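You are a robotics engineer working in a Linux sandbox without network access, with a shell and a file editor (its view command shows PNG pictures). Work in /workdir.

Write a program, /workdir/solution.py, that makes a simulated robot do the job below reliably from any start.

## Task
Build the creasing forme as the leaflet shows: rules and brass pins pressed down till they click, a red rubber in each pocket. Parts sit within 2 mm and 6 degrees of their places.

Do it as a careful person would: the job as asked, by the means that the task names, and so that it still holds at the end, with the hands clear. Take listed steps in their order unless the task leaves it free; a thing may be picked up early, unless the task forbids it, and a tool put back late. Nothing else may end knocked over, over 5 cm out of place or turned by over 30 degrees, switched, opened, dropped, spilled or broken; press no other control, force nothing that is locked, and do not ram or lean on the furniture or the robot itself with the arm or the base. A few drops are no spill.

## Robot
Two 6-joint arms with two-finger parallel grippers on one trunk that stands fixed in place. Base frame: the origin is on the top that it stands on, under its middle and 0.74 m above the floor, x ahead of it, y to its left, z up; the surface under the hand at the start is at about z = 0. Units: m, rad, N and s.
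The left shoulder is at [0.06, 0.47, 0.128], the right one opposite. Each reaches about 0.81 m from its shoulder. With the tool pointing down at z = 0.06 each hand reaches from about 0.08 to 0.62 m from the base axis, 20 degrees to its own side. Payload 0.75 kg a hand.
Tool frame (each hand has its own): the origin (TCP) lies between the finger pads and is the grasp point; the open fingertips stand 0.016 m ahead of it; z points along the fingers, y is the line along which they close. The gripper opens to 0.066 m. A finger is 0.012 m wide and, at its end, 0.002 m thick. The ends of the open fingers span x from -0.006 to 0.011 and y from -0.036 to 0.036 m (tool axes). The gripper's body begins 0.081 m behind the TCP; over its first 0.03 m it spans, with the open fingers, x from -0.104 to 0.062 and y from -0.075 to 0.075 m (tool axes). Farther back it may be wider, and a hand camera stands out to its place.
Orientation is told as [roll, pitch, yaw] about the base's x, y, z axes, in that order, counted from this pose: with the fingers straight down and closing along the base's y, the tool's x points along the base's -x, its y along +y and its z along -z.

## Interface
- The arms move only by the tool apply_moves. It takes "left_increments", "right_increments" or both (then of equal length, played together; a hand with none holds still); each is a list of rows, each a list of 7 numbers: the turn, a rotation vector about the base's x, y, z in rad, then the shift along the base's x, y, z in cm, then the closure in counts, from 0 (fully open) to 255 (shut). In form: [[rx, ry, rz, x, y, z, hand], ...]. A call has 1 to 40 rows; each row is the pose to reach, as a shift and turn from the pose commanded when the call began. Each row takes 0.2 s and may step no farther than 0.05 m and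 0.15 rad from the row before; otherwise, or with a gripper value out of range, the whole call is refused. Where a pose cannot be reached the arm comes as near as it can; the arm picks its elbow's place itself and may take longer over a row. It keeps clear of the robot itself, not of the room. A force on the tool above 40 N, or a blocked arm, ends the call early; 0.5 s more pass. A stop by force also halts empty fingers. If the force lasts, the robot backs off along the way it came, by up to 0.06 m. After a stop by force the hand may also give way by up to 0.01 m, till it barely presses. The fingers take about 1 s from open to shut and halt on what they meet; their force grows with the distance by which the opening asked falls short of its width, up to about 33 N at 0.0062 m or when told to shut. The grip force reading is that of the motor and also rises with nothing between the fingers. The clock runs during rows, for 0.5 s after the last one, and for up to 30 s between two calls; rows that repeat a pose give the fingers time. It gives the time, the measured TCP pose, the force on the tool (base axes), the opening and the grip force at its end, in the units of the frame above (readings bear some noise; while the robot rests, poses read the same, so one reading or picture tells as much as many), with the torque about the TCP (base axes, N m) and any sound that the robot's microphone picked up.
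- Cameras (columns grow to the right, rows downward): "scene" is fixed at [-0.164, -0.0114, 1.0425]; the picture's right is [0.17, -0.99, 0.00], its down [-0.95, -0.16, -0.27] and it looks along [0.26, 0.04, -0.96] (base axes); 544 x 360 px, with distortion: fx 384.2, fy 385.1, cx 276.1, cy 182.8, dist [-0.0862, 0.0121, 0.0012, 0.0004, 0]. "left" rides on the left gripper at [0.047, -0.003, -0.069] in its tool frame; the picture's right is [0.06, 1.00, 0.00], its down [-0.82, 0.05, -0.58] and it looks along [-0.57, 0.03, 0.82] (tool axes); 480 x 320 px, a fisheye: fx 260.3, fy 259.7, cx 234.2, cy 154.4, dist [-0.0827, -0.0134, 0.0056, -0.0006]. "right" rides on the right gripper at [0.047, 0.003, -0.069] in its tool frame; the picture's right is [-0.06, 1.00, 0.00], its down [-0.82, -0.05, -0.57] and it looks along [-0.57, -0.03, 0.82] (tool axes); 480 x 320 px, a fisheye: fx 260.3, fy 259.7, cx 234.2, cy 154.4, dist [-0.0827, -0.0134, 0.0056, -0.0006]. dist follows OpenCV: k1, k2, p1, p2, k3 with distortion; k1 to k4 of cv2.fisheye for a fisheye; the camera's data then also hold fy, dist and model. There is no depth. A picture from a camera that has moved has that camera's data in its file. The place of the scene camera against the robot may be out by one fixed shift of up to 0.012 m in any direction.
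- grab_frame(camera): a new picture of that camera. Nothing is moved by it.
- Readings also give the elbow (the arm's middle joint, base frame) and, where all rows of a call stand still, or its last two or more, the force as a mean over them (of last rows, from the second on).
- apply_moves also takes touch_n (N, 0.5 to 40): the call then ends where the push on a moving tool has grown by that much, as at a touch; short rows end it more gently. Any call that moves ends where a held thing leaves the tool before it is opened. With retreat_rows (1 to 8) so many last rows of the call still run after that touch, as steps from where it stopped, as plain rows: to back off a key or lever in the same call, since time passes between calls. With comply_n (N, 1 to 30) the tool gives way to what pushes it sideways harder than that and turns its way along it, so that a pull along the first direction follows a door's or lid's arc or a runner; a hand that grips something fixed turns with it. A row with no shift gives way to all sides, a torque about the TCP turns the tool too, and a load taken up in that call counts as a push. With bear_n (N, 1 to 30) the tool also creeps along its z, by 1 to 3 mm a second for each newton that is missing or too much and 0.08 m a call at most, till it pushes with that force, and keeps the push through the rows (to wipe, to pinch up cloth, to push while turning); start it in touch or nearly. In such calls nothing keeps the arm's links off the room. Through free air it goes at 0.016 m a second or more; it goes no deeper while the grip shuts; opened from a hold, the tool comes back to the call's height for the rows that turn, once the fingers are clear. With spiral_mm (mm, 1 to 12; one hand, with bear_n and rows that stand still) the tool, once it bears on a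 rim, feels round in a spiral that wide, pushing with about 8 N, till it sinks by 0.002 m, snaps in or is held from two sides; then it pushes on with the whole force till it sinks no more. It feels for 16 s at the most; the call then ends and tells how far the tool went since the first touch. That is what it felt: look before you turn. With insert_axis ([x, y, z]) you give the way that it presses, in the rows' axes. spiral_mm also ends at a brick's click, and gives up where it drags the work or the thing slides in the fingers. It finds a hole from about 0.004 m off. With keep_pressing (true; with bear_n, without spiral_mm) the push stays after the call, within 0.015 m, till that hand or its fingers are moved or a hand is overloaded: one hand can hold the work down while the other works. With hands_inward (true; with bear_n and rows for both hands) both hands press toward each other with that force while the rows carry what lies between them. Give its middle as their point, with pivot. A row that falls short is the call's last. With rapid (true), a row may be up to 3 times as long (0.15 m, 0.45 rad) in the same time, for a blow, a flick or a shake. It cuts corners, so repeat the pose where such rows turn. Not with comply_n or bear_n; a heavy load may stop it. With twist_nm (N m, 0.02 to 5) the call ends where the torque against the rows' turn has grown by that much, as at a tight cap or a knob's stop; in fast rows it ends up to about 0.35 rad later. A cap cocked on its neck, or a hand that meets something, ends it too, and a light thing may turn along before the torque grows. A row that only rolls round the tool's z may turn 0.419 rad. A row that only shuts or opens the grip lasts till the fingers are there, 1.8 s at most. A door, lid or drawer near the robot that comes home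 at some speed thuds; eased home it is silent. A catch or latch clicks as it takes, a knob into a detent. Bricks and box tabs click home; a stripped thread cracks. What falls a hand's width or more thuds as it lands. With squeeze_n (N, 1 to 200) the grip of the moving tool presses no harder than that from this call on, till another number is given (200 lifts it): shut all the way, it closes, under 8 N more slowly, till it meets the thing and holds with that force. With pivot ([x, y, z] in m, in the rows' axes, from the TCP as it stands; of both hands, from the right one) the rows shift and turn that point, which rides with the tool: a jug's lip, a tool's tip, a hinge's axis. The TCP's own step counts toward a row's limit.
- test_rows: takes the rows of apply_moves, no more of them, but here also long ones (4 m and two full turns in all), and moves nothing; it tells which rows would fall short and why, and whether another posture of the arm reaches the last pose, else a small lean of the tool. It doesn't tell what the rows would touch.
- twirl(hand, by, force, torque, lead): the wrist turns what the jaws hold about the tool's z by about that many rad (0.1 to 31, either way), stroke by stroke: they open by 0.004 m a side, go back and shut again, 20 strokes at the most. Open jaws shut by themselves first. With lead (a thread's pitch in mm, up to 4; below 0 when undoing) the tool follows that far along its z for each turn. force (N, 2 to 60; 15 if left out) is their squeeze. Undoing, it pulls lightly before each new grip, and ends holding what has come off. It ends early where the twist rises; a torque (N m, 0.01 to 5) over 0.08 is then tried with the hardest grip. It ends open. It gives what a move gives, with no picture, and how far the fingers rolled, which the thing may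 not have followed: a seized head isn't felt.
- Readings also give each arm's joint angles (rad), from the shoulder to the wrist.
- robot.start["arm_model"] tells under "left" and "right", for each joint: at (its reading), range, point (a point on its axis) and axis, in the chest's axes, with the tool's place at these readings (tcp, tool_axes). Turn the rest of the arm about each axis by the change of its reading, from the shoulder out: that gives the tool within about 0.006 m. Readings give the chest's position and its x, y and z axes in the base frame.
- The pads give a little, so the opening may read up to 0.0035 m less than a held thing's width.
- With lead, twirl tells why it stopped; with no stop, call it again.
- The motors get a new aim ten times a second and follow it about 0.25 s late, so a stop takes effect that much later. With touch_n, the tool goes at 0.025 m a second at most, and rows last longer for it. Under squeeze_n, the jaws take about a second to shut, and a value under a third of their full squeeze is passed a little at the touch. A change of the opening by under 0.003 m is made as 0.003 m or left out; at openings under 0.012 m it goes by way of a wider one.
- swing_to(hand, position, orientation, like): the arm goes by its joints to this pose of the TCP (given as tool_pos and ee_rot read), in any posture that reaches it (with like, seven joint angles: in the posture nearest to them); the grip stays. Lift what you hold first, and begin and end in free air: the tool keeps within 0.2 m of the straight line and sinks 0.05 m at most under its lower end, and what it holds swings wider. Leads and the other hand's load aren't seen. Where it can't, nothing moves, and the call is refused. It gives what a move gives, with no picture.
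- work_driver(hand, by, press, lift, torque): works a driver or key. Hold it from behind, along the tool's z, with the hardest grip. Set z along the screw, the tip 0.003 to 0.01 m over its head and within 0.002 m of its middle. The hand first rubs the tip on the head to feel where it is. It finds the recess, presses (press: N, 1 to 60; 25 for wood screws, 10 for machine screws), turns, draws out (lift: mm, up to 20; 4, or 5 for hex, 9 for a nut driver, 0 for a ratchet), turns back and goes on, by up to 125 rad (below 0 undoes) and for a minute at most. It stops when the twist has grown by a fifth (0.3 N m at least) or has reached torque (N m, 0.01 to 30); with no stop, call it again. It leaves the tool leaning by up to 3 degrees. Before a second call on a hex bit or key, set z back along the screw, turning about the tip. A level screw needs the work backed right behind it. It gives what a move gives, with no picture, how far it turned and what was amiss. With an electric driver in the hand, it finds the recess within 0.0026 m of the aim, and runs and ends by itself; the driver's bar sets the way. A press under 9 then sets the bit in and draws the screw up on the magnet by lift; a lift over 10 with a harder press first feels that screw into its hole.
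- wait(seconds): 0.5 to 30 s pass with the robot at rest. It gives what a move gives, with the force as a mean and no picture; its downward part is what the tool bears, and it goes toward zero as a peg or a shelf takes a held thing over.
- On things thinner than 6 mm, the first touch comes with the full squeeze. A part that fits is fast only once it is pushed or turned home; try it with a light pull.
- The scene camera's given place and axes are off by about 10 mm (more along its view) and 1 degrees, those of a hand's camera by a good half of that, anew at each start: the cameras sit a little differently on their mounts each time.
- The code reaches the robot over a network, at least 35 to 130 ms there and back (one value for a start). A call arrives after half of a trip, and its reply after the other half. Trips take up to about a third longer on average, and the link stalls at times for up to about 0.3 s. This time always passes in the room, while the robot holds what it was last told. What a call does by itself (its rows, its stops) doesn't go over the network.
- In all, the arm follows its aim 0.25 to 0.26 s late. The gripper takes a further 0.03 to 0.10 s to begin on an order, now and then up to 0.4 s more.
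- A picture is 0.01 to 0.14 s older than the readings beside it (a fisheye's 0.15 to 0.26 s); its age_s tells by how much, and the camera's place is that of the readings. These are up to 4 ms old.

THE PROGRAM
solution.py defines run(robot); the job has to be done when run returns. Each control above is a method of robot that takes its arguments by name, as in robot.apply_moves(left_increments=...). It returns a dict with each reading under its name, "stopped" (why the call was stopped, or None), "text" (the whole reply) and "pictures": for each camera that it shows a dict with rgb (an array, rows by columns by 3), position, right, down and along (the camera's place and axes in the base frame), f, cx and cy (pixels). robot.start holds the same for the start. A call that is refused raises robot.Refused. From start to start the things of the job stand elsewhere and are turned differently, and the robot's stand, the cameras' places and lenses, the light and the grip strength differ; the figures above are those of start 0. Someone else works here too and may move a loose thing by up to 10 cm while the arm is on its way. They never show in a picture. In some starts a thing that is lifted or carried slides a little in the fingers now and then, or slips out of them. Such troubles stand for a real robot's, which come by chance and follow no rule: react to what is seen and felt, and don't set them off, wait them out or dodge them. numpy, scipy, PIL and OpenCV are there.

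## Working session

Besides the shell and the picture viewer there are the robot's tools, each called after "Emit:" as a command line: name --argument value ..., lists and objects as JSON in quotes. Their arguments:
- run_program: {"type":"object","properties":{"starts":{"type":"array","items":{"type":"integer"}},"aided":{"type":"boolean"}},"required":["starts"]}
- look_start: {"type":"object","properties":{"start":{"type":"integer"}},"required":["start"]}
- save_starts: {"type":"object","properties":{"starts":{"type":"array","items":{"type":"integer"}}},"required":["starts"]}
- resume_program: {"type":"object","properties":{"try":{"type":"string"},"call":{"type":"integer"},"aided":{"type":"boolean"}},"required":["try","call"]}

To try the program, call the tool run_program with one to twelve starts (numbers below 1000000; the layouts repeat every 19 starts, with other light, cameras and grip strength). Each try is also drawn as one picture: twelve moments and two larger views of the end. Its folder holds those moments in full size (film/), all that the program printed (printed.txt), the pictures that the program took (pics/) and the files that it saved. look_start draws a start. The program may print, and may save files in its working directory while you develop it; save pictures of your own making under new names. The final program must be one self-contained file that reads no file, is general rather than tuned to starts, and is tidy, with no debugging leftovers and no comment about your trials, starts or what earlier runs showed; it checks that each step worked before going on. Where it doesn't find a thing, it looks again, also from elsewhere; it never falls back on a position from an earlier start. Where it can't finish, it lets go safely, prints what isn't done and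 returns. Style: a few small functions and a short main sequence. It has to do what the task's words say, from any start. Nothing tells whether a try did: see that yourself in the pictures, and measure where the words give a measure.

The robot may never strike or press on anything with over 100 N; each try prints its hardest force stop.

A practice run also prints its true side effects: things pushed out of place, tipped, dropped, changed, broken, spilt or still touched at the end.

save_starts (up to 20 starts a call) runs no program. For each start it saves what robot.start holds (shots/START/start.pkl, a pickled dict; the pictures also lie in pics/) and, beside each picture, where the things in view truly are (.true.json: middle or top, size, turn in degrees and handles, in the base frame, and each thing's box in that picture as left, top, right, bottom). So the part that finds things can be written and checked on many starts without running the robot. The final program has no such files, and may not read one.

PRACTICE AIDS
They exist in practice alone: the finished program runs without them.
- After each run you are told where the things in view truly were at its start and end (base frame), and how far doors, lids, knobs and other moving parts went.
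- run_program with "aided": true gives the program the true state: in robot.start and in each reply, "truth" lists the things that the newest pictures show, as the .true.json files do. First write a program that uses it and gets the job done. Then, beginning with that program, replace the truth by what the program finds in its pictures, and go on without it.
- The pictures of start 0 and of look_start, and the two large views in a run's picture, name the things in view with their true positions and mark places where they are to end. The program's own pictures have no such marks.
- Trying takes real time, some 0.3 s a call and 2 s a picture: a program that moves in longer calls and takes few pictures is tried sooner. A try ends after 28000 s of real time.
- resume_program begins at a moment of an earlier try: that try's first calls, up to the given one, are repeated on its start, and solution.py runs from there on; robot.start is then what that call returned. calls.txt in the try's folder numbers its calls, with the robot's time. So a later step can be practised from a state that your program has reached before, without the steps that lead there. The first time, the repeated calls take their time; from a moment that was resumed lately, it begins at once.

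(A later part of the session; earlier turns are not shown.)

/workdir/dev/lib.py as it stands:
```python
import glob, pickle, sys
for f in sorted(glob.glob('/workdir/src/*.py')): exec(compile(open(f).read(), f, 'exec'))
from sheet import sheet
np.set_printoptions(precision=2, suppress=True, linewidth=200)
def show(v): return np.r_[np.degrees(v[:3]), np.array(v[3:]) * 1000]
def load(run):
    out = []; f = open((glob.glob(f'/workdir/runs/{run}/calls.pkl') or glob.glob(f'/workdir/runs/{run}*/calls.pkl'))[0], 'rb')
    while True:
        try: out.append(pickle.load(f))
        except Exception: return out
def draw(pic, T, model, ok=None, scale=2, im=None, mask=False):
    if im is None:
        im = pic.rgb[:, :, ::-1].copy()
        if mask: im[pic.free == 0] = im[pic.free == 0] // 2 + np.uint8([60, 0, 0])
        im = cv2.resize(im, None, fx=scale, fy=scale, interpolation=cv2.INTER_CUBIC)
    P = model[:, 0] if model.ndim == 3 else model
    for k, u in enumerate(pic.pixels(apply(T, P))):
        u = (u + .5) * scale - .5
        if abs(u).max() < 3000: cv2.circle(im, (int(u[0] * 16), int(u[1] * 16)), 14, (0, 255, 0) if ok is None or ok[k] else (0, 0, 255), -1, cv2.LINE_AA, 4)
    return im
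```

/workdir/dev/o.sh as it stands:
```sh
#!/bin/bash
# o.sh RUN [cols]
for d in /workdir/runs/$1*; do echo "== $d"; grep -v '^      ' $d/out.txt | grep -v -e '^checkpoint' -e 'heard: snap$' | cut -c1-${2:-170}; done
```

```bash
cd /workdir; python3 dev/ent.py 031 'medium.* s14 ' | cut -c1-170 | head -70; dev/o.sh 031_start14 150 | grep -e '^medium' -e GAVE -e TROUBLE -e LOST -e placed -e home | head -70
```

```text
14 med r 28 -70.,85.  slid 0 4 [-1 1] q2 2.56  | -3.5,0.2,-1.2 t14|-4.1,6.8,-1.2 t13
14 med l 0 30.,-47.  OK 0 3 [-1 -1] q2 1.36  | -4.3,-2.1,0.1 t13|-3.5,0.6,-1.0 t13|-4.9,-0.3,-1.2 t8|-5.2,-0.2,-2.4 t8|-0.2,-0.2,-2.9 t7|0.1,-0.2,-3.6 t0
14 med r 10 -70.,85.  nosink 0 4 [-1 1] q2 2.30  | -3.2,-1.1,-3.1 t13|-3.8,0.5,-3.3 t14|-4.2,0.6,-3.5 t8|-1.5,0.4,-3.2 t7|1.5,0.8,-0.2 t0
14 med r 10 -70.,85.  slid 1 4 [-1 -1] q2 2.26  | -4.3,-1.1,0.9 t13|-3.6,-1.9,-2.0 t13|-3.1,3.6,-2.8 t13
14 med r 10 -70.,85.  nosink 2 4 [-1 1] q2 2.29  | -5.9,-1.9,0.8 t11|-6.2,-1.9,0.6 t11|-7.0,-1.3,-0.0 t12|-7.6,0.9,-0.2 t11|-5.6,3.0,-0.7 t1|-5.9,2.9,-0.8 t0
14 med r 10 -70.,85.  slid 3 4 [1 1] q2 2.07  | -4.6,-2.7,-2.6 t10|-3.4,-0.2,-2.7 t10|-3.0,-0.2,-2.7 t2|2.9,-1.2,-2.9 t2|4.3,-1.0,1.7 t7
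14 med r 10 -70.,85.  slid 4 4 [-1 1] q2 2.30  | -2.2,-1.0,-2.1 t13|-3.1,3.3,-2.5 t13|-2.5,0.2,-2.9 t8|4.4,-0.1,-2.9 t6
14 med r 10 -70.,85.  slid 5 4 [ 1 -1] q2 2.05  | -3.4,-0.8,-2.9 t10|-3.9,1.6,-3.3 t10|-3.9,-0.7,-4.7 t90|2.4,-0.9,-4.3 t1|3.7,-0.8,0.8 t9
14 med r 10 -70.,85.  OK 0 4 [-1 1] q2 2.30  | -3.3,-1.6,-1.8 t16|-2.4,-0.1,-3.6 t16|-2.3,-0.2,-4.8 t11|-0.2,-0.2,-4.9 t10|1.4,0.1,-2.1 t10|1.9,-0.2,-1.7 t4
14 med r 10 -70.,85.  nosink 0 4 [-1 1] q2 2.02  | -1.9,-0.9,-2.1 t13|-1.8,2.0,-2.9 t13|-3.1,1.4,-3.0 t7|-1.3,0.8,-3.2 t6|3.1,0.0,-0.2 t0
14 med r 10 -70.,85.  slid 1 4 [-1 -1] q2 1.99  | -3.0,-1.2,-0.9 t12|-2.4,5.2,-3.1 t12
14 med r 10 -70.,85.  slid 2 4 [-1 1] q2 2.01  | -2.8,-1.3,-1.3 t12|-4.5,5.9,-3.0 t12
14 med r 10 -70.,85.  slid 3 4 [1 1] q2 1.78  | -2.6,-1.1,-1.1 t10|-3.5,2.3,-1.9 t10|-1.6,1.4,-1.9 t3|4.4,0.8,-2.0 t3
14 med r 10 -70.,85.  nosink 4 4 [-1 1] q2 2.00  | -3.0,-1.8,-1.1 t14|-2.1,2.3,-3.0 t14|-2.5,2.3,-3.2 t7|-0.4,-0.1,-3.5 t7|1.1,-0.0,-0.5 t0
14 med r 10 -70.,85.  slid 5 4 [ 1 -1] q2 1.77  | -2.9,-1.3,-0.5 t12|-3.0,2.8,-2.8 t10|-2.2,1.9,-2.9 t3|2.6,-0.1,-3.1 t2|3.5,-1.6,0.6 t7
14 med r 10 -70.,85.  OK 0 4 [-1 1] q2 2.01  | -2.5,-1.6,-0.1 t13|-4.0,1.1,-0.7 t13|-3.3,-0.2,-1.4 t7|-0.9,-0.1,-3.2 t7|-0.2,-0.3,-3.3 t7|0.3,-0.1,-2.9 t1
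14 med r 20 -70.,85.  slid 0 4 [-1 1] q2 2.45  | -2.8,-0.7,-1.1 t14|-1.8,3.7,-2.3 t14
14 med r 20 -70.,85.  nosink 1 4 [-1 -1] q2 2.41  | -3.4,-2.2,-1.0 t13|-3.2,0.5,-2.7 t14|-2.6,-0.6,-2.4 t5|2.9,-0.5,-2.5 t8|2.2,-0.9,-0.3 t0
14 med r 20 -70.,85.  nosink 2 4 [-1 1] q2 2.44  | -2.7,-3.0,-1.6 t14|-2.8,2.0,-2.7 t14|-2.1,-0.2,-2.9 t8|2.7,-0.8,-2.7 t6|1.3,-0.6,-0.5 t0
14 med r 20 -70.,85.  slid 3 4 [1 1] q2 2.19  | -3.1,-0.8,-1.7 t10|-3.0,2.4,-3.1 t10|-1.9,2.2,-3.7 t0|3.1,1.6,-3.8 t1|5.2,0.2,0.2 t9
14 med r 20 -70.,85.  slid 4 4 [-1 1] q2 2.40  | -4.4,-2.2,0.3 t17|-4.8,-2.1,0.1 t17|-5.5,4.1,-0.7 t17
14 med r 20 -70.,85.  slid 5 4 [ 1 -1] q2 2.16  | -3.5,-0.6,-1.6 t10|-3.6,0.6,-2.0 t10|-3.4,0.5,-2.9 t2|2.8,-0.4,-3.0 t0|4.2,0.6,0.2 t8
14 med r 20 -70.,85.  OK 0 4 [-1 1] q2 2.44  | -3.0,-2.7,-0.5 t14|-3.5,0.5,-1.2 t14|-2.5,-0.3,-3.0 t7|0.1,-0.3,-2.3 t8|0.3,-0.1,-2.4 t1
14 med r 20 -70.,85.  slid 0 4 [-1 1] q2 1.88  | -2.0,-1.4,-1.8 t14|-2.1,0.7,-2.2 t15|-2.7,1.5,-1.8 t9|3.2,0.6,-2.4 t6|3.5,0.1,-0.1 t0
14 med r 20 -70.,85.  nosink 1 4 [-1 -1] q2 1.87  | -2.8,-1.9,-0.5 t15|-3.6,0.9,-1.6 t15|-3.2,-0.3,-3.0 t9|2.4,0.6,-1.1 t10|2.4,0.8,-1.1 t10
14 med r 20 -70.,85.  nosink 2 4 [-1 1] q2 1.89  | -3.4,-0.8,-1.3 t15|-4.1,0.5,-2.3 t16|-3.3,0.3,-4.0 t11|-0.2,0.1,-4.2 t11|0.5,0.4,-0.8 t5
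14 med r 20 -70.,85.  slid 3 4 [1 1] q2 1.65  | -1.6,-1.9,-1.4 t11|-1.7,3.0,-1.5 t10|-1.5,1.0,-2.6 t1|3.0,0.6,-2.6 t0|5.0,0.7,0.4 t8
14 med r 20 -70.,85.  nosink 4 4 [-1 1] q2 1.88  | -4.3,-2.8,-1.9 t14|-4.7,0.3,-4.0 t13|-3.2,-0.1,-4.5 t6|-1.6,-0.1,-4.7 t6|0.2,-0.6,-0.7 t1
14 med r 20 -70.,85.  slid 5 4 [ 1 -1] q2 1.66  | -3.0,-1.1,-1.1 t11|-3.0,1.5,-1.8 t11|-2.9,2.4,-1.7 t5|-3.3,2.4,-2.6 t3|2.9,1.0,-3.0 t2|4.5,0.1,-0.4 t7
14 med r 20 -70.,85.  OK 0 4 [-1 1] q2 1.89  | -3.4,-1.1,-0.9 t13|-3.6,0.7,-2.1 t13|-2.5,-0.1,-4.3 t6|-0.7,-0.2,-4.0 t6|-0.4,-0.1,-4.5 t2
14 med r 0 -70.,85.  nosink 0 4 [-1 1] q2 2.16  | -4.1,-1.7,-0.6 t16|-6.3,0.5,-1.5 t17|-4.3,-0.1,-3.7 t12|1.2,-0.1,-4.2 t11|1.7,-0.4,-0.1 t4
14 med r 0 -70.,85.  nosink 1 4 [-1 -1] q2 2.13  | -3.6,-1.8,-0.8 t16|-3.9,0.5,-2.1 t16|-3.2,-0.3,-3.7 t9|1.3,0.1,-3.6 t8|1.8,-0.4,-0.2 t3
14 med r 0 -70.,85.  nosink 2 4 [-1 1] q2 2.15  | -3.3,-1.7,-0.8 t16|-4.3,0.9,-1.1 t16|-3.2,-0.0,-3.1 t12|1.1,0.1,-4.3 t11|2.0,0.1,-0.3 t5
14 med r 0 -70.,85.  slid 3 4 [1 1] q2 1.93  | -3.5,-1.7,-3.1 t10|-4.2,2.7,-3.9 t10|-4.9,3.6,-4.7 t2
14 med r 0 -70.,85.  nosink 4 4 [-1 1] q2 2.16  | -3.7,-1.8,-0.8 t17|-3.8,0.5,-1.7 t17|-1.8,-0.2,-3.6 t12|1.5,-0.3,-4.3 t12|2.9,-0.4,-0.9 t5
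14 med r 0 -70.,85.  nosink 5 4 [ 1 -1] q2 1.92  | -4.2,-1.4,-2.2 t10|-4.6,1.2,-2.7 t10|-4.5,2.7,-4.2 t1|-1.1,2.4,-4.8 t1|1.3,0.1,-3.1 t1|2.4,0.3,-1.1 t11
14 med r 0 -70.,85.  OK 0 4 [-1 1] q2 2.16  | -3.1,-2.4,-0.5 t19|-3.2,0.7,-1.4 t19|-3.0,-0.2,-4.0 t15|2.6,-0.3,-3.8 t14|3.1,-0.3,-4.3 t7
14 med r 28 -70.,85.  OK 0 4 [-1 1] q2 1.75  | -4.1,-0.1,-0.7 t20|-3.6,1.2,-1.4 t20|-4.1,0.6,-1.9 t16|2.4,-0.2,-2.4 t15|2.4,-0.1,-3.7 t9
14 med r 28 -70.,85.  slid 0 4 [-1 1] q2 1.75  | -3.4,-1.8,-1.5 t31|-4.0,0.6,-2.6 t30|-2.7,-0.1,-4.8 t27|-2.8,-0.2,-4.1 t26|4.1,-0.2,-4.4 t25
14 med r 28 -70.,85.  slid 1 4 [-1 -1] q2 1.78  | -3.1,-1.1,0.6 t29|-4.4,-0.5,-0.0 t29|-3.1,7.8,-1.2 t29
14 med r 28 -70.,85.  nosink 2 4 [-1 1] q2 1.77  | -2.9,-1.6,-0.3 t16|-2.7,0.9,-2.0 t15|-2.0,-0.2,-4.2 t10|-0.0,-0.1,-4.7 t10|1.8,-0.2,-1.5 t6
14 med r 28 -70.,85.  slid 3 4 [ 1 -1] q2 1.54  | -2.9,-1.1,-1.1 t10|-3.2,3.2,-1.0 t10|-2.8,1.1,-1.1 t4|-4.0,1.0,-2.8 t1|2.6,-0.3,-2.8 t1|3.5,-0.2,-1.1 t9
14 med r 28 -70.,85.  nopush 4 4 [-1 1] q2 1.78  | -3.9,-0.8,-0.8 t16|-3.5,0.7,-2.0 t17|-4.5,0.2,-2.8 t13|0.8,0.3,-2.8 t12|1.4,0.2,-1.6 t5
14 med r 28 -70.,85.  OK 5 4 [1 1] q2 1.56  | -3.5,-2.0,-0.3 t11|-5.2,-0.9,-3.5 t11|-5.2,0.4,-4.4 t3|-0.3,-0.9,-3.9 t4|3.0,-0.4,-2.8 t12
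14 med r 28 -70.,85.  OK 0 4 [-1 1] q2 1.77  | -2.5,-0.9,-1.3 t27|-2.9,1.2,-1.6 t27|-3.6,-0.2,-3.3 t25|3.4,-0.1,-3.2 t23|1.6,-0.2,-5.2 t16
14 med r 28 -70.,85.  nosink 0 4 [-1 1] q2 1.76  | -5.1,-2.5,-0.5 t15|-4.9,0.7,-2.1 t14|-4.2,-0.2,-3.9 t9|-0.4,-0.2,-4.7 t9|0.7,-0.2,-1.1 t4
14 med r 28 -70.,85.  OK 1 4 [-1 -1] q2 1.78  | -3.0,-1.5,-1.4 t14|-2.6,0.7,-2.2 t14|-3.2,0.3,-4.6 t6|-3.1,0.3,-4.7 t7|-0.8,0.1,-2.4 t6
14 med r 28 -70.,85.  OK 0 4 [-1 1] q2 1.80  | -3.5,-1.3,-0.1 t26|-4.2,0.4,-2.9 t26|-3.8,0.3,-4.1 t23|-3.6,0.1,-4.0 t23|-2.4,0.2,-3.8 t18
14 med r 28 -70.,85.  OK 0 4 [-1 1] q2 1.80  | -3.0,-2.3,-0.4 t24|-4.0,1.3,-1.3 t23|-4.6,0.5,-2.2 t19|-3.0,0.0,-2.8 t19|-2.1,0.1,-2.0 t14
14 med r 28 -70.,85.  OK 0 4 [-1 1] q2 1.77  | -4.0,-1.4,-1.4 t27|-4.1,0.8,-1.7 t27|-3.9,0.3,-2.8 t24|2.8,0.2,-2.3 t23|2.6,-0.1,-4.5 t16
14 med r 28 -70.,85.  OK 0 4 [-1 1] q2 1.78  | -2.9,-1.7,-0.2 t23|-2.9,1.1,-1.3 t23|-3.1,-0.1,-3.7 t20|3.2,-0.1,-4.5 t19|3.1,-0.1,-5.5 t12
14 med r 28 -70.,85.  OK 0 4 [-1 1] q2 1.77  | -2.0,-1.7,-1.0 t22|-1.9,0.3,-3.3 t22|-2.6,-0.1,-4.2 t19|2.7,-0.3,-5.0 t18|3.0,-0.3,-3.7 t18|3.2,-0.2,-4.0 t11
14 med r 28 -70.,85.  OK 0 4 [-1 1] q2 1.76  | -1.8,-1.3,-1.6 t20|-0.7,0.4,-4.8 t19|-0.4,0.1,-4.5 t19|-1.2,0.3,-3.5 t16|2.4,-0.2,-2.9 t15|3.3,-0.5,-2.4 t8
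  placed 0 snap long c [0.175, 0.0, 0.017] y90 t0 [0.005, 0.028] dz63.4
  placed 0 snap long c [0.175, -0.06, 0.017] y90 t0 [0.005, 0.028] dz59.4
  placed 1 snap long c [0.175, -0.1, 0.017] y90 t0 [0.005, 0.028] dz59.8
  placed 1 snap long c [0.175, -0.16, 0.017] y90 t0 [0.005, 0.028] dz60.7
medium rule [('right', 3.7, 28, array([-70.,  85.]))] True 281.1
  GAVE UP at [-70.  85.]
  GAVE UP at [-70.  47.]
  GAVE UP at [-70.  85.]
  GAVE UP at [-70.  47.]
LOST? 0.0015  (array([ 0.08, -0.14,  0.05]), [([0.081, -0.13, 0.033], 91.0, 13, [0.017, 0.049]), ([0.151, 0.179, 0.022], 69.0, 0, [0.01, 0.033]), ([0.
TROUBLE a pose is out of reach
  home 0 right
medium rule [('right', 0.0, 0, array([-70.,  85.]))] True 332.5
TROUBLE the medium rule was not gripped
medium rule [('left', 0.0, 0, array([ 30., -47.]))] False 55.9
  placed 0  medium [0.222, -0.03, 0.018] y90 t0 [0.006, 0.03] dz67.3
medium rule [('right', 1.0, 10, array([-70.,  85.]))] True 350.7
  GAVE UP at [-70.  85.]
  placed 0  medium [0.128, -0.13, 0.018] y90 t0 [0.006, 0.03] dz61.6
medium rule [('right', 1.0, 10, array([-70.,  85.]))] True 599.0
  GAVE UP at [-70.  85.]
  placed 0  medium [0.128, -0.13, 0.018] y90 t0 [0.006, 0.03] dz65.2
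medium rule [('right', 2.1, 20, array([-70.,  85.]))] True 788.4
  GAVE UP at [-70.  85.]
  placed 0  medium [0.128, -0.13, 0.018] y90 t0 [0.006, 0.03] dz65.0
medium rule [('right', 2.1, 20, array([-70.,  85.]))] True 977.0
  GAVE UP at [-70.  85.]
  placed 0  medium [0.128, -0.13, 0.018] y90 t0 [0.006, 0.03] dz59.9
medium rule [('right', 3.0, 0, array([-70.,  85.]))] True 1173.0
  GAVE UP at [-70.  85.]
  placed 0  medium [0.128, -0.131, 0.023] y90 t11 [0.007, 0.04] dz59.2
medium rule [('right', 3.8, 28, array([-70.,  85.]))] True 1368.3
  placed 0  medium [0.09, -0.131, 0.026] y90 t22 [0.005, 0.047] dz58.7
  home 0 right
medium rule [('right', 4.8, 28, array([-70.,  85.]))] True 1421.6
  placed 5  medium [0.09, -0.129, 0.025] y90 t20 [0.005, 0.046] dz58.1
  home 0 right
medium rule [('right', 4.8, 28, array([-70.,  85.]))] True 1616.1
  placed 0  medium [0.09, -0.127, 0.025] y90 t21 [0.005, 0.046] dz51.7
  home 0 right
medium rule [('right', 4.8, 28, array([-70.,  85.]))] True 1673.2
  placed 1  medium [0.09, -0.131, 0.024] y90 t17 [0.005, 0.043] dz54.3
  home 0 right
medium rule [('right', 4.8, 28, array([-70.,  85.]))] True 1769.4
  placed 0  medium [0.09, -0.131, 0.024] y90 t17 [0.005, 0.043] dz53.2
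  home 0 right
medium rule [('right', 4.8, 28, array([-70.,  85.]))] True 1830.2
  placed 0  medium [0.09, -0.131, 0.024] y90 t17 [0.005, 0.043] dz53.3
  home 0 right
medium rule [('right', 4.8, 28, array([-70.,  85.]))] True 1892.5
  placed 0  medium [0.09, -0.126, 0.024] y90 t17 [0.005, 0.043] dz53.2
  home 0 right
medium rule [('right', 4.8, 28, array([-70.,  85.]))] True 1954.5
  placed 0  medium [0.09, -0.129, 0.023] y89 t16 [0.005, 0.042] dz55.5
  home 0 right
medium rule [('right', 4.8, 28, array([-70.,  85.]))] True 2014.5
  placed 0  medium [0.09, -0.131, 0.023] y90 t11 [0.007, 0.04] dz55.0
  home 0 right
medium rule [('right', 4.8, 28, array([-70.,  85.]))] True 2075.7
  placed 0  medium [0.09, -0.131, 0.023] y90 t10 [0.007, 0.04] dz53.5
  placed 0 snap short  [0.222, -0.08, 0.017] y90 t0 [0.005, 0.028] dz64.0
  placed 1  short  [0.128, -0.079, 0.024] y90 t12 [0.009, 0.039] dz62.8
  home 0 right
  placed 0 snap short  [0.128, -0.08, 0.017] y90 t0 [0.005, 0.028] dz63.2
  placed 2 snap short  [0.222, 0.02, 0.017] y90 t0 [0.005, 0.028] dz63.0
  placed 0 snap short  [0.128, 0.02, 0.017] y90 t0 [0.005, 0.028] dz70.0
  placed 0  ejecti [0.175, -0.13, 0.021] y90 t0 [0.012, 0.03] dz68.6
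  placed 0  ejecti [0.175, -0.08, 0.021] y90 t0 [0.012, 0.03] dz58.0
  placed 0  ejecti [0.175, -0.03, 0.021] y90 t0 [0.012, 0.03] dz60.3
  placed 0  ejecti [0.175, 0.02, 0.021] y90 t0 [0.012, 0.03] dz63.6
```

```bash
cd /workdir; ls runs/031_start14; grep -n -m1 '^medium rule' runs/031_start14/out.txt; awk '/^medium rule/{c++} c==1' runs/031_start14/out.txt | cut -c1-200 | head -60
```

```text
calls.pkl
calls.txt
film
film.png
out.txt
pics
printed.txt
solution.py
230:medium rule [('right', 3.7, 28, array([-70.,  85.]))] True 281.1
medium rule [('right', 3.7, 28, array([-70.,  85.]))] True 281.1
      sight rack of short rules 166 0.73 [-0.14 -0.51  0.88 -3.95  0.52 -3.57]
      sight rack of short rules 140 0.66 [ 0.6   0.48 -0.05  0.21 -0.75 -0.43]
      sight rack of short rules 135 0.72 [-0.01 -0.17  0.07  0.54  0.26  0.46]
      sight rack of short rules 115 0.72 [-0.02 -0.16 -0.07 -0.09  0.24 -0.44]
  closed medium rule [-0.21 -0.12  0.13 -0.46 -0.1   0.38] opening 0.0015
      sight forme 278 0.89 [-0.09 -0.18  0.08  1.97 -3.   -1.7 ]
      sight forme 169 0.90 [ 0.04  0.01 -0.03  0.46 -0.15 -0.12]
      sight forme 147 0.90 [ 0.01  0.04 -0.13  0.04  0.54  0.38]
      sight forme 118 0.92 [-0.11  0.02  0.07  0.33 -0.47 -0.31]
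  tamp [-0.02  0.09 -0.02 -1.75 -0.92 -1.98] medium [0.083, -0.13, 0.029] y90 t0 [0.017, 0.04] dz18.1
  off [ 0.    0.21  0.   -0.58  0.   -1.86]
      sight forme 242 0.87 [ 0.27  0.01 -0.04 -0.25  0.18  0.06]
  hold 0.123 2.0 medium [0.081, -0.126, 0.053] y90 t2 [0.04, 0.065] dz18.0
      sight forme 315 0.74 [-0.24  0.04  0.16 -0.86 -0.09 -0.5 ]
      sight forme 259 0.73 [-0.19 -0.08 -0.11  0.52 -0.37 -0.48]
      sight forme 240 0.74 [-0.01 -0.13 -0.09  0.45  0.6   0.65]
  enter 0 4 [-1  1] q2 2.56 miss [ 0.11 -0.1  -0.62]
      sight forme 231 0.72 [ 0.    0.1   0.09 -0.46 -0.39 -0.63]
    stage [-3.5   0.16 -1.16] low 0.0 medium [0.088, -0.13, 0.032] y90 t14 [0.016, 0.049] dz17.4
      sight forme 280 0.77 [ 0.05 -0.04  0.08  0.63  0.21  0.36]
    stage [-4.1   6.82 -1.19] low 0.0 medium [0.081, -0.13, 0.033] y91 t13 [0.017, 0.049] dz16.2
  failed the corner slid over the seat
  failed a pose is out of reach
  failed a pose is out of reach
  failed a pose is out of reach
  failed a pose is out of reach
  failed a pose is out of reach
  GAVE UP at [-70.  85.]
  failed a pose is out of reach
  failed a pose is out of reach
  failed a pose is out of reach
  failed a pose is out of reach
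  failed a pose is out of reach
  failed a pose is out of reach
  GAVE UP at [-70.  47.]
  failed a pose is out of reach
  failed a pose is out of reach
  failed a pose is out of reach
  failed a pose is out of reach
  failed a pose is out of reach
  failed a pose is out of reach
  GAVE UP at [-70.  85.]
  failed a pose is out of reach
  failed a pose is out of reach
  failed a pose is out of reach
  failed a pose is out of reach
  failed a pose is out of reach
  failed a pose is out of reach
  GAVE UP at [-70.  47.]
LOST? 0.0015  (array([ 0.08, -0.14,  0.05]), [([0.081, -0.13, 0.033], 91.0, 13, [0.017, 0.049]), ([0.151, 0.179, 0.022], 69.0, 0, [0.01, 0.033]), ([0.117, 0.192, 0.022], 69.0, 0, [0.01, 0.033]), ([0.0
TROUBLE a pose is out of reach
checkpoint 313
      sight forme 117 0.71 [ 0.77  4.72 -0.02 -0.31  2.41 18.24]
      sight forme 79 0.64 [-0.07 -0.34  0.05 -2.18  1.7  -0.88]
      sight forme 85 0.66 [-0.02  0.76  0.01  0.18 -0.96  2.35]
      sight forme 88 0.67 [-0.08  0.29 -0.07  0.56  0.66  0.6 ]
  home 0 right
      push 1.5 high 14.0 [0.6, -9.4, -1.2]  medium [0.089, -0.133, 0.029] y-1 t1 [0.017, 0.04] dz12.1
      sight forme 82 0.64 [-0.17  0.35 -0.1  -0.63 -0.21  0.7 ]
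```

```bash
cd /workdir; awk '/^medium rule/{c++} c==5' runs/031_start14/out.txt | grep -v '^      ' | cut -c1-140 | head -64; python3 -c "
import pickle,numpy as np
s=pickle.load(open('shots/14/start.pkl','rb'));print(np.round(s['arm_model']['right']['range'],2))"
```

```text
medium rule [('right', 1.0, 10, array([-70.,  85.]))] True 599.0
  closed medium rule [ 0.15  0.1  -0.1  -0.21 -0.23  0.38] opening 0.0015
  tamp [-0.09 -0.34  0.2  -0.34  0.84 -0.1 ] medium [0.081, -0.13, 0.031] y90 t0 [0.02, 0.043] dz18.0
  off [ 0.   -0.45  0.   -0.21  0.    0.3 ]
  hold 0.125 0.4 medium [0.082, -0.13, 0.054] y90 t0 [0.042, 0.066] dz17.5
  enter 0 4 [-1  1] q2 2.02 miss [ 0.28 -0.51 -1.  ]
    stage [-1.95 -0.95 -2.06] low 0.0 medium [0.089, -0.131, 0.033] y90 t13 [0.017, 0.048] dz17.9
    stage [-1.84  2.05 -2.89] low 0.0 medium [0.086, -0.131, 0.032] y90 t13 [0.017, 0.048] dz18.4
    stage [-3.08  1.35 -2.98] low 0.0 medium [0.089, -0.129, 0.032] y90 t7 [0.017, 0.047] dz18.0
    stage [-1.27  0.84 -3.24] low 0.0 medium [0.089, -0.132, 0.031] y90 t6 [0.017, 0.046] dz18.6
    stage [ 3.09  0.04 -0.17] low 0.0 medium [0.09, -0.134, 0.031] y90 t0 [0.02, 0.043] dz17.6
  failed the corner does not sink into the seat
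  tamp [-0.03  1.   -0.14 -1.72 -0.78 -0.27] medium [0.083, -0.132, 0.031] y90 t0 [0.02, 0.043] dz17.5
  off [ 0.    0.55  0.   -0.36  0.    0.04]
  hold 0.139 0.4 medium [0.08, -0.132, 0.053] y90 t0 [0.041, 0.065] dz17.4
  enter 1 4 [-1 -1] q2 1.99 miss [-1.1   0.02 -0.16]
    stage [-3.04 -1.21 -0.93] low 0.0 medium [0.091, -0.13, 0.034] y90 t12 [0.019, 0.049] dz17.5
    stage [-2.4   5.24 -3.12] low 0.0 medium [0.097, -0.13, 0.032] y90 t12 [0.017, 0.047] dz17.4
  failed the corner slid over the seat
  tamp [-0.26  0.21 -0.07 -0.02  0.49 -1.38] medium [0.081, -0.132, 0.031] y90 t0 [0.02, 0.043] dz16.3
  off [ 0.    0.76  0.   -0.71  0.   -1.33]
  hold 0.152 -0.1 medium [0.083, -0.132, 0.053] y90 t0 [0.041, 0.065] dz16.3
  enter 2 4 [-1  1] q2 2.01 miss [-0.46 -0.22 -0.52]
    stage [-2.78 -1.27 -1.27] low 0.0 medium [0.089, -0.13, 0.034] y90 t12 [0.019, 0.049] dz16.3
    stage [-4.45  5.92 -3.  ] low 0.0 medium [0.082, -0.128, 0.032] y90 t12 [0.017, 0.047] dz16.9
  failed the corner slid over the seat
  tamp [-0.07  0.73 -0.19 -0.87 -0.22 -0.51] medium [0.082, -0.132, 0.031] y90 t0 [0.02, 0.043] dz16.1
  off [ 0.    1.49  0.   -0.45  0.   -1.84]
  closed medium rule [ 0.   -0.38  0.09 -0.2   0.94 -0.88] opening 0.0015
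  hold 0.106 -3.1 medium [0.081, -0.133, 0.054] y90 t6 [0.039, 0.068] dz17.1
  enter 3 4 [1 1] q2 1.78 miss [0.68 0.32 0.43]
    stage [-2.6  -1.07 -1.05] low 0.0 medium [0.089, -0.131, 0.033] y91 t10 [0.02, 0.046] dz16.4
    stage [-3.51  2.3  -1.89] low 0.0 medium [0.085, -0.131, 0.033] y90 t10 [0.019, 0.046] dz15.7
    stage [-1.57  1.44 -1.9 ] low 0.0 medium [0.089, -0.13, 0.032] y90 t3 [0.019, 0.046] dz16.4
    stage [ 4.36  0.77 -1.98] low 0.0 medium [0.089, -0.124, 0.032] y90 t3 [0.019, 0.045] dz16.3
  failed the corner slid over the seat
  tamp [ 0.01 -0.15  0.47 -0.72 -0.24 -0.2 ] medium [0.082, -0.131, 0.031] y90 t3 [0.018, 0.044] dz17.1
  off [ 0.    0.23  0.    2.65  0.   -1.01]
  hold 0.114 -0.3 medium [0.082, -0.13, 0.054] y90 t3 [0.041, 0.067] dz16.7
  enter 4 4 [-1  1] q2 2.00 miss [0.56 0.24 0.04]
    stage [-3.02 -1.79 -1.14] low 0.0 medium [0.089, -0.13, 0.034] y90 t14 [0.018, 0.051] dz17.7
    stage [-2.09  2.26 -3.05] low 0.0 medium [0.085, -0.13, 0.033] y91 t14 [0.017, 0.049] dz16.3
    stage [-2.55  2.33 -3.23] low 0.0 medium [0.088, -0.13, 0.032] y90 t7 [0.017, 0.047] dz16.6
    stage [-0.43 -0.12 -3.54] low 0.0 medium [0.09, -0.132, 0.031] y90 t7 [0.017, 0.046] dz17.1
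    stage [ 1.1  -0.04 -0.49] low 0.0 medium [0.09, -0.132, 0.031] y90 t0 [0.02, 0.043] dz16.8
  failed the corner does not sink into the seat
  tamp [ 0.22  0.39 -0.05 -0.96 -0.44 -0.44] medium [0.083, -0.131, 0.031] y90 t0 [0.02, 0.043] dz16.4
  off [ 0.    0.63  0.    3.04  0.   -1.47]
  hold 0.13 0.9 medium [0.082, -0.13, 0.054] y90 t1 [0.042, 0.065] dz15.4
  enter 5 4 [ 1 -1] q2 1.77 miss [ 0.04 -0.74 -0.12]
    stage [-2.92 -1.29 -0.53] low 0.0 medium [0.091, -0.132, 0.034] y90 t12 [0.019, 0.049] dz15.1
    stage [-3.04  2.8  -2.83] low 0.0 medium [0.095, -0.131, 0.032] y90 t10 [0.02, 0.045] dz14.5
    stage [-2.23  1.88 -2.85] low 0.0 medium [0.092, -0.13, 0.033] y90 t3 [0.02, 0.046] dz14.0
    stage [ 2.59 -0.1  -3.09] low 0.0 medium [0.09, -0.126, 0.032] y90 t2 [0.019, 0.045] dz14.8
    stage [ 3.55 -1.59  0.55] low 0.0 medium [0.089, -0.127, 0.032] y90 t7 [0.017, 0.046] dz15.3
  failed the corner slid over the seat
  GAVE UP at [-70.  85.]
  tamp [-0.   -0.06  0.    0.9   0.21 -2.93] medium [0.12, -0.129, 0.029] y90 t1 [0.017, 0.041] dz14.8
  off [ 0.    0.57  0.    2.13  0.   -4.41]
  closed medium rule [-0.08  0.64  0.14 -0.14  0.74  0.49] opening 0.0015
  hold 0.19 -0.1 medium [0.12, -0.13, 0.051] y90 t0 [0.04, 0.063] dz21.0
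  enter 0 4 [-1  1] q2 2.01 miss [-0.43  0.87 -0.48]
    stage [-2.51 -1.55 -0.15] low 0.0 medium [0.128, -0.129, 0.032] y90 t13 [0.017, 0.047] dz20.9
    stage [-4.05  1.05 -0.73] low 0.0 medium [0.125, -0.128, 0.032] y90 t13 [0.017, 0.047] dz20.3
[[-3.05  3.05]
 [-1.82  1.22]
 [ 0.    0.  ]
 [ 0.03  3.11]
 [-3.05  3.05]
 [-1.83  2.2 ]
 [-3.05  3.05]]
```

View /workdir/runs/031_start14/film.png

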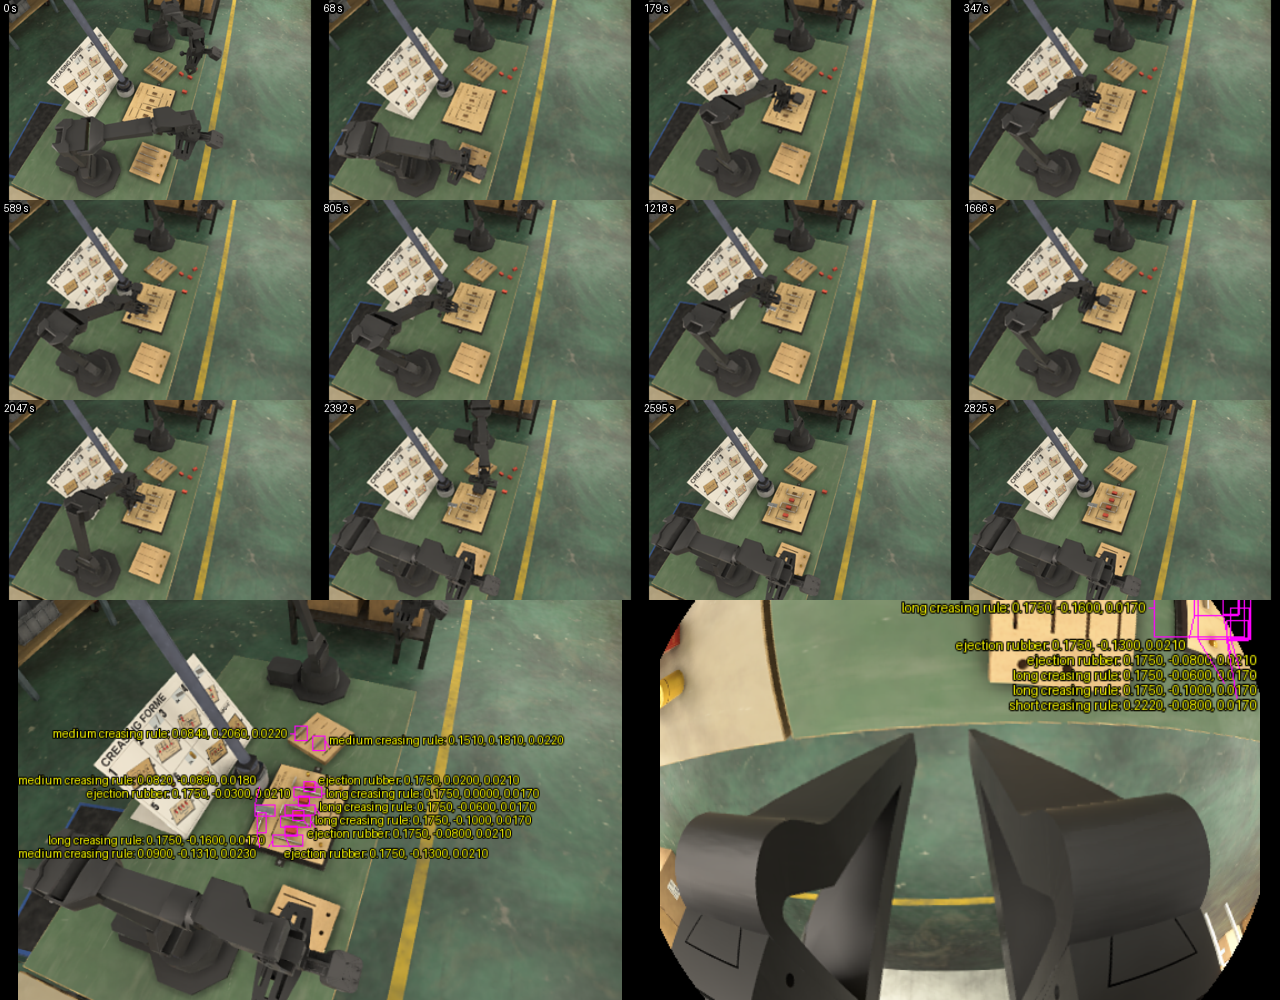

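```bash
cd /workdir; cat > /tmp/a.py <<'E'
import pickle,numpy as np
f=open('runs/031_start14/calls.pkl','rb');n=0
np.set_printoptions(precision=2,suppress=True,linewidth=200)
while True:
    name,kw,r=pickle.load(f)
    if name in('note','start'):continue
    n+=1
    if name=='apply_moves' and 290<n<320: print(n,r['clock'],np.array(r['right_joint angles']),np.array(r['right_tool_pos'])*1000)
    if n>320:break
E
python3 /tmp/a.py; grep -c '' runs/031_start14/out.txt
```

```text
291 296.0 [ 1.49 -0.14  0.    2.44  0.12  0.35 -0.12] [  79.2 -133.8   59.5]
293 297.3 [ 1.49 -0.14  0.    2.44  0.14  0.35 -0.12] [  78.4 -132.7   59.1]
295 299.3 [ 1.48 -0.12  0.    2.46  0.15  0.3  -0.15] [  80.3 -133.7   49.2]
296 300.8 [ 1.49 -0.12  0.    2.46  0.15  0.29 -0.15] [  80.3 -133.7   49.2]
298 302.6 [ 1.48 -0.18  0.    2.42  0.13  0.41 -0.13] [  80.6 -136.3   70.9]
299 303.8 [ 1.49 -0.18  0.    2.43  0.12  0.36 -0.12] [  78.7 -130.8   73.3]
301 305.3 [ 1.6  -0.19  0.    2.55 -0.89  0.21  0.9 ] [  81.5 -136.6   64. ]
303 306.7 [ 1.6  -0.17  0.    2.55 -0.91  0.2   0.91] [  81.  -137.8   56.3]
305 308.0 [ 1.6  -0.15  0.    2.56 -0.97  0.18  0.98] [  81.9 -136.8   52.8]
307 309.4 [ 1.59 -0.15  0.    2.6  -1.45  0.14  1.46] [  80.1 -138.9   49.3]
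309 311.2 [ 1.62 -0.15  0.    2.6  -1.57  0.15  1.6 ] [  73.2 -139.1   49.1]
313 313.6 [ 1.62 -0.15  0.    2.61 -1.59  0.13  1.63] [  71.5 -139.5   47.6]
314 317.8 [1.48 0.06 0.   2.01 0.04 1.04 1.51] [  84.7 -125.6   80.5]
316 319.6 [ 1.52  0.14  0.    2.05 -0.07  0.94  1.64] [  87.2 -123.    42.7]
318 321.0 [ 1.51  0.12  0.    2.08 -0.06  0.92  1.61] [  89.7 -129.9   42.5]
2518
```

```bash
cd /workdir; for s in 2 16; do echo == $s; awk '/^brass pin/{c++} c>=1' runs/031_start$s/out.txt | grep -v -e '^      ' -e '^checkpoint' | cut -c1-130 | head -52; done
```

```text
== 2
brass pin [('left', 2.9, 20, array([100., -88.]))] True 477.0
  closed brass pin [-0.24 -0.33  0.09 -0.62  1.24  0.42] opening 0.0086
  tamp [ 0.89 -0.13  0.12 -0.92  0.2  -1.9 ] short  [0.128, -0.07, 0.017] y-90 t0 [0.005, 0.028] dz31.5
  off [ 0.    0.2   0.   -0.8   0.   -1.72]
  hold [ 0.37  0.   -0.  ] -
  enter 0 2 [0.   0.76] q2 1.24 miss [0.19 0.52 0.48]
    stage [ 0.   -0.53 -3.18] low 0.0 -
    stage [ 0.   -0.51 -3.15] low 0.0 -
    stage [ 0.    0.43 -2.31] low 0.0 -
  pushed 8.5 left 8.8  -
  placed 0  -
  home 0 right
    * 1123.7 stopped in row 3 (right hand): the force on the tool passed its limit at 40 N (the readings are from after the stop);
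brass pin [('right', 0.0, 0, array([100., -88.]))] True 1125.6
  closed brass pin [ 0.05 -0.31  0.01 -0.78  1.35 -0.79] opening 0.0086
  tamp [ 0.37  0.38 -0.24 -1.16  0.05 -4.36] -
  off [ 0.    0.68  0.   -0.77  0.   -5.14]
  closed brass pin [ 0.27  0.48 -0.03  0.57  0.1   1.28] opening 0.0
  failed the brass pin was not gripped
LOST? 0.0  (array([ 0.1 , -0.09,  0.05]), [])
TROUBLE the brass pin was not gripped
  home 0 right
  pushed 8.7 left -5.2  -
brass pin [('right', 0.0, 0, array([100., -88.]))] True 1191.7
  closed brass pin [ 0.35  0.01 -0.2   0.1  -1.03 -1.34] opening 0.0
TROUBLE the brass pin was not gripped
brass pin [('left', 2.9, 20, array([100., -88.]))] True 1102.9
  closed brass pin [ 0.05 -0.03  0.35 -0.53 -0.51  0.4 ] opening 0.0084
  tamp [-0.04  0.25 -0.41 -1.25 -0.06 -1.85] short  [0.128, -0.07, 0.017] y-90 t0 [0.005, 0.028] dz30.8
  off [ 0.    0.29  0.   -0.58  0.   -1.64]
  hold [-0.02  0.    0.  ] -
  enter 0 2 [0.   0.77] q2 1.24 miss [0.24 0.49 0.44]
    stage [ 0.   -2.39 -1.79] low 0.0 -
    stage [ 0.   -0.31 -2.57] low 0.0 -
    stage [ 0.    0.52 -1.24] low 0.0 -
  pushed 8.5 left 10.8  -
  failed the brass pin does not go down
  tamp [ 0.25  0.19 -0.47 -0.12  0.57  0.  ] short  [0.128, -0.07, 0.017] y-90 t0 [0.005, 0.028] dz31.6
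  off [ 0.    0.47 -0.   -0.52 -0.   -1.64]
  hold [1.75 0.   0.  ] -
  enter 1 2 [ 0.   -0.77] q2 1.27 miss [ 0.05 -0.11 -0.07]
    stage [ 0.   -2.38 -0.85] low 0.0 -
    * 1270.2 left hand out of reach, approached as far as the arm can: row 2 (row 2: the arm would meet the robot's body; short by
  failed the arm fell short
  tamp [ 0.32  0.21 -0.56  0.59 -0.59 -0.87] short  [0.128, -0.07, 0.017] y-90 t0 [0.005, 0.028] dz30.4
  off [-0.    0.68 -0.   -2.23 -0.   -2.5 ]
  hold [-1.34  0.   -0.  ] -
  enter 2 2 [0.   0.77] q2 1.24 miss [-0.42  0.55  0.91]
    stage [ 0.   -1.48 -1.32] low 0.0 -
    stage [ 0.   -0.5  -3.21] low 0.0 -
    stage [ 0.   -0.67 -3.05] low 0.0 -
  pushed 8.5 left 8.7  -
== 16
brass pin [('left', 2.2, 20, array([100., -88.]))] True 593.6
  closed brass pin [-0.05  0.06  0.1   0.12 -0.71 -0.43] opening 0.0086
  tamp [ 0.03  0.32 -0.19 -0.39 -0.71 -2.93] brass  [0.101, -0.09, 0.029] y-133 t0 [0.017, 0.04] dz17.0
  off [ 0.    0.26  0.    0.33  0.   -3.3 ]
  hold [ 0.25  0.   -0.  ] brass  [0.102, -0.091, 0.051] y-133 t1 [0.04, 0.063] dz16.8
  enter 0 2 [0.   0.77] q2 1.23 miss [ 0.68  0.01 -0.71]
    stage [ 0.   -1.97 -2.77] low 0.0 brass  [0.089, -0.09, 0.027] y-131 t15 [0.014, 0.04] dz16.6
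    stage [ 0.   -0.25 -2.76] low 0.0 brass  [0.09, -0.09, 0.027] y-131 t15 [0.014, 0.04] dz16.3
    stage [ 0.    0.1  -2.28] low 0.0 brass  [0.087, -0.09, 0.026] y-133 t2 [0.015, 0.038] dz17.0
  pushed 19.5 left 2.1  brass  [0.087, -0.09, 0.019] y-134 t1 [0.007, 0.03] dz16.6
  placed 0  brass  [0.087, -0.09, 0.019] y-134 t0 [0.007, 0.03] dz61.1
  home 0 right
    * 1179.7 heard: snap
  pushed 5.5 left 0.1 snap brass  [0.087, -0.09, 0.017] y-134 t2 [0.005, 0.028] dz28.4
brass pin [('left', 2.0, 20, array([119.,  18.]))] True 1168.7
  closed brass pin [ 0.25 -0.14  0.05 -0.31  0.32 -1.06] opening 0.0086
  tamp [-0.22 -0.08  0.01  0.51 -0.38 -1.72] -
  off [ 0.    0.06  0.    0.03  0.   -2.82]
  hold [ 0.33  0.   -0.  ] -
  enter 0 2 [0. 1.] q2 1.16 miss [-0.   -0.8   0.76]
    stage [ 0.   -1.31 -2.71] low 0.0 -
    stage [ 0.   -0.72 -3.74] low 0.0 -
    stage [ 0.   -0.14 -2.54] low 0.0 -
  pushed 8.5 left 9.0  -
  placed 0  -
  home 0 right
  pushed 28.2 left -4.5  -
brass pin [('right', 0.0, 0, array([119.,  18.]))] True 1249.5
  closed brass pin [-0.18 -0.21 -0.33 -0.01 -0.22 -1.61] opening 0.0086
  tamp [ 0.49  0.64 -0.29 -3.92 -0.86 -4.71] brass  [0.209, -0.108, 0.03] y-58 t67 [0.019, 0.041] dz11.4
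  off [ 0.    0.85  0.    0.04  0.   -6.32]
  closed brass pin [ 0.06  0.31  0.34 -0.41 -0.12  0.68] opening 0.0
  failed the brass pin was not gripped
LOST? 0.0  (array([ 0.22, -0.11,  0.05]), [([0.087, -0.09, 0.017], -134.0, 1, [0.005, 0.028]), ([0.209, -0.107, 0.022], -22.0, 90,
TROUBLE the brass pin was not gripped
  home 0 right
  pushed 5.5 left -5.0  -
brass pin [('right', 0.0, 0, array([119.,  18.]))] True 1295.8
  closed brass pin [ 0.22  0.13  0.1   0.41 -0.64 -0.11] opening 0.0
TROUBLE the brass pin was not gripped
brass pin [('left', 2.6, 20, array([119.,  18.]))] True 1227.6
  closed brass pin [ 0.17 -0.16 -0.16  0.39 -0.52 -0.39] opening 0.0086
  tamp [ 0.57 -0.74  0.08  0.21 -0.71  2.14] brass  [0.206, -0.11, 0.038] y0 t2 [0.027, 0.05] dz11.8
  off [ 0.   -0.59  0.    0.26  0.    1.9 ]
  hold [-0.56 -0.   -0.  ] brass  [0.211, -0.11, 0.06] y3 t1 [0.049, 0.072] dz13.3
  enter 0 2 [0. 1.] q2 1.15 miss [0.79 0.38 1.88]
    stage [ 0.   -1.41 -3.65] low 0.0 brass  [0.197, -0.107, 0.034] y1 t15 [0.022, 0.047] dz13.2
    stage [ 0.    4.96 -9.1 ] low 0.0 brass  [0.203, -0.105, 0.029] y2 t15 [0.017, 0.042] dz13.6
  failed the corner slid over the seat
  tamp [-0.56  1.36 -0.24 -4.   -2.58 -8.92] brass  [0.204, -0.107, 0.029] y2 t0 [0.017, 0.04] dz12.3
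  off [ 0.    0.77 -0.    1.    0.   -7.04]
  closed brass pin [ 0.14  0.84  0.27  0.35  0.49 -0.51] opening 0.0086
```

```bash
cd /workdir; awk '/^brass pin/{c++} c==2' runs/031_start16/out.txt | cut -c1-130 | sed -n '14,62p'; cat dev/seq.py; grep -h -B1 '^  pushed' runs/03[01]*/out.txt | head -0; for r in 030 031; do for f in runs/${r}_*/out.txt; do awk -v f=$f '/^(long|medium|short|rubber|brass)/{k=$1; p=$0} /^  home/{h=1} /^  enter/{h=0} /^  pushed/{if(k=="brass"&&!h) printf "%s/%s%s ", $2,$4,($5=="snap"?"s":"")} END{print f}' $f; done; done
```

```text
      sight forme 115 0.88 [ 0.22 -0.5   0.41 -0.8  -0.01 -0.68]
      sight forme 87 0.80 [ 0.14  0.03  0.09  0.27 -0.45  0.1 ]
      sight forme 85 0.81 [ 0.18  0.02 -0.1  -0.98  0.04 -0.42]
  enter 0 2 [0. 1.] q2 1.16 miss [-0.   -0.8   0.76]
      sight forme 70 0.77 [ 0.06  0.12 -0.05 -0.43 -0.19  1.09]
    stage [ 0.   -1.31 -2.71] low 0.0 -
      sight forme 74 0.84 [ 0.11  0.19 -0.18  0.83  0.35 -0.71]
    stage [ 0.   -0.72 -3.74] low 0.0 -
      sight forme 94 0.90 [-0.29 -0.06 -0.19 -0.12 -0.16  1.27]
    stage [ 0.   -0.14 -2.54] low 0.0 -
      push 1.5 high 9.5 [3.5, -23.7, -2.5]  -
      sight forme 89 0.86 [ 0.01  0.04 -0.01  0.71  0.09 -0.48]
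      push 3.1 high 9.1 [4.7, -21.8, -2.2]  -
      sight forme 90 0.87 [-0.09 -0.01 -0.17 -0.56 -0.41  0.87]
      push 5.3 high 9.0 [5.4, -22.6, -1.9]  -
      sight forme 90 0.87 [ 0.06  0.1   0.12  0.25  0.4  -0.11]
      push 8.5 high 9.0 [3.2, -12.2, -1.9]  -
  pushed 8.5 left 9.0  -
  placed 0  -
checkpoint 1233
      sight forme 103 0.93 [-0.22  0.06 -0.16  0.13  0.42  0.42]
      sight forme 74 0.97 [ 0.12 -0.05 -0.11  0.09  0.19 -0.11]
      sight forme 73 0.99 [ 0.01 -0.08 -0.04 -0.35 -0.52 -0.85]
  home 0 right
      push 1.5 high 12.2 [-0.9, -1.8, 2.0]  -
      sight forme 70 0.97 [ 0.02  0.09  0.02 -0.15  0.23  0.12]
      push 1.5 high 10.4 [1.2, 2.2, 6.1]  -
      sight forme 66 0.96 [ 0.13 -0.08  0.04  0.12  0.37  0.62]
      push 1.5 high 8.4 [1.9, 2.3, 5.0]  -
      sight forme 58 0.92 [ 0.07  0.04 -0.08  0.02 -0.24  0.11]
      push 1.5 high 5.8 [-1.6, 1.5, 4.5]  -
      push 5.5 high 1.9 [-0.6, -2.2, 4.6]  -
      push 5.5 high -1.2 [2.1, 2.3, 16.8]  -
      push 8.7 high -0.6 [-6.5, -13.7, 8.0]  -
      push 13.2 high -1.0 [-5.0, -10.6, 8.2]  -
      push 19.5 high -0.9 [5.6, 11.0, 5.9]  -
      push 19.5 high -2.4 [5.2, 6.6, 6.8]  -
      push 28.2 high -2.9 [-3.1, -7.8, 1.7]  -
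      push 28.2 high -4.5 [-1.9, -6.0, 9.9]  -
  pushed 28.2 left -4.5  -
"""seq.py RUN FROM TO [cols scale] -> v/a.png with the hand pictures taken in calls FROM..TO"""
import sys; sys.path.insert(0,'/workdir/dev')
from lib import *
L=[x for x in load(sys.argv[1]) if x[0]!='note']
ims=[];lab=[]
for i,(n,k,r) in enumerate(L):
    if n=='grab_frame' and int(sys.argv[2])<=i<=int(sys.argv[3]):
        ims.append(r['pictures'][k['camera']]['rgb'][:,:,::-1]); lab.append(i)
cols=int(sys.argv[4]) if len(sys.argv)>4 else 3; sc=float(sys.argv[5]) if len(sys.argv)>5 else 1
sheet(ims,'/workdir/v/a.png',cols,sc,lab); print(lab)
5.9/0.8 5.5/11.2s 24.6/9.6 15.7/3.2 5.9/10.7s runs/030_start11/out.txt
5.9/10.3s 5.9/11.0s 5.5/12.9s runs/030_start13/out.txt
15.7/3.9 15.7/6.6 24.6/9.4 5.9/11.6s runs/030_start14/out.txt
15.7/3.8 9.8/10.4s 15.7/5.7 5.9/11.5s 5.5/12.1s runs/030_start16/out.txt
23.3/9.1 15.7/3.8 24.6/12.2 runs/030_start3/out.txt
5.9/9.5 15.7/5.7 9.2/12.9s 9.8/10.8s runs/030_start5/out.txt
24.6/10.4 5.9/1.1 15.7/3.7 15.7/4.5 15.7/4.4 15.7/8.5 15.7/8.1 9.8/10.5s 5.9/10.2s runs/030_start7/out.txt
9.8/11.0s 15.7/4.5 24.6/10.4 9.8/9.1s runs/030_start9/out.txt
8.5/8.8 8.7/0.1s 8.5/7.8 runs/031_start12/out.txt
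8.5/8.9 8.5/5.6 8.5/4.9 runs/031_start13/out.txt
19.5/2.3 8.5/7.0 8.7/0.3s runs/031_start14/out.txt
19.5/2.1 8.5/9.0 8.5/8.4 runs/031_start16/out.txt
8.5/7.9 8.5/6.0 5.5/0.6s runs/031_start18/out.txt
8.5/8.8 8.5/10.8 8.5/8.7 8.5/9.8 8.5/6.8 runs/031_start2/out.txt
19.0/1.6 8.5/9.6 8.5/7.9 8.5/4.5 runs/031_start3/out.txt
8.7/-0.1s 8.5/10.7 8.5/5.1 8.5/3.9 runs/031_start6/out.txt
```

```bash
cd /workdir; python3 dev/seq.py 031_start16 1222 1241 3 0.8
```

```text
[1222, 1224, 1226, 1228, 1230, 1236, 1238, 1240]
```

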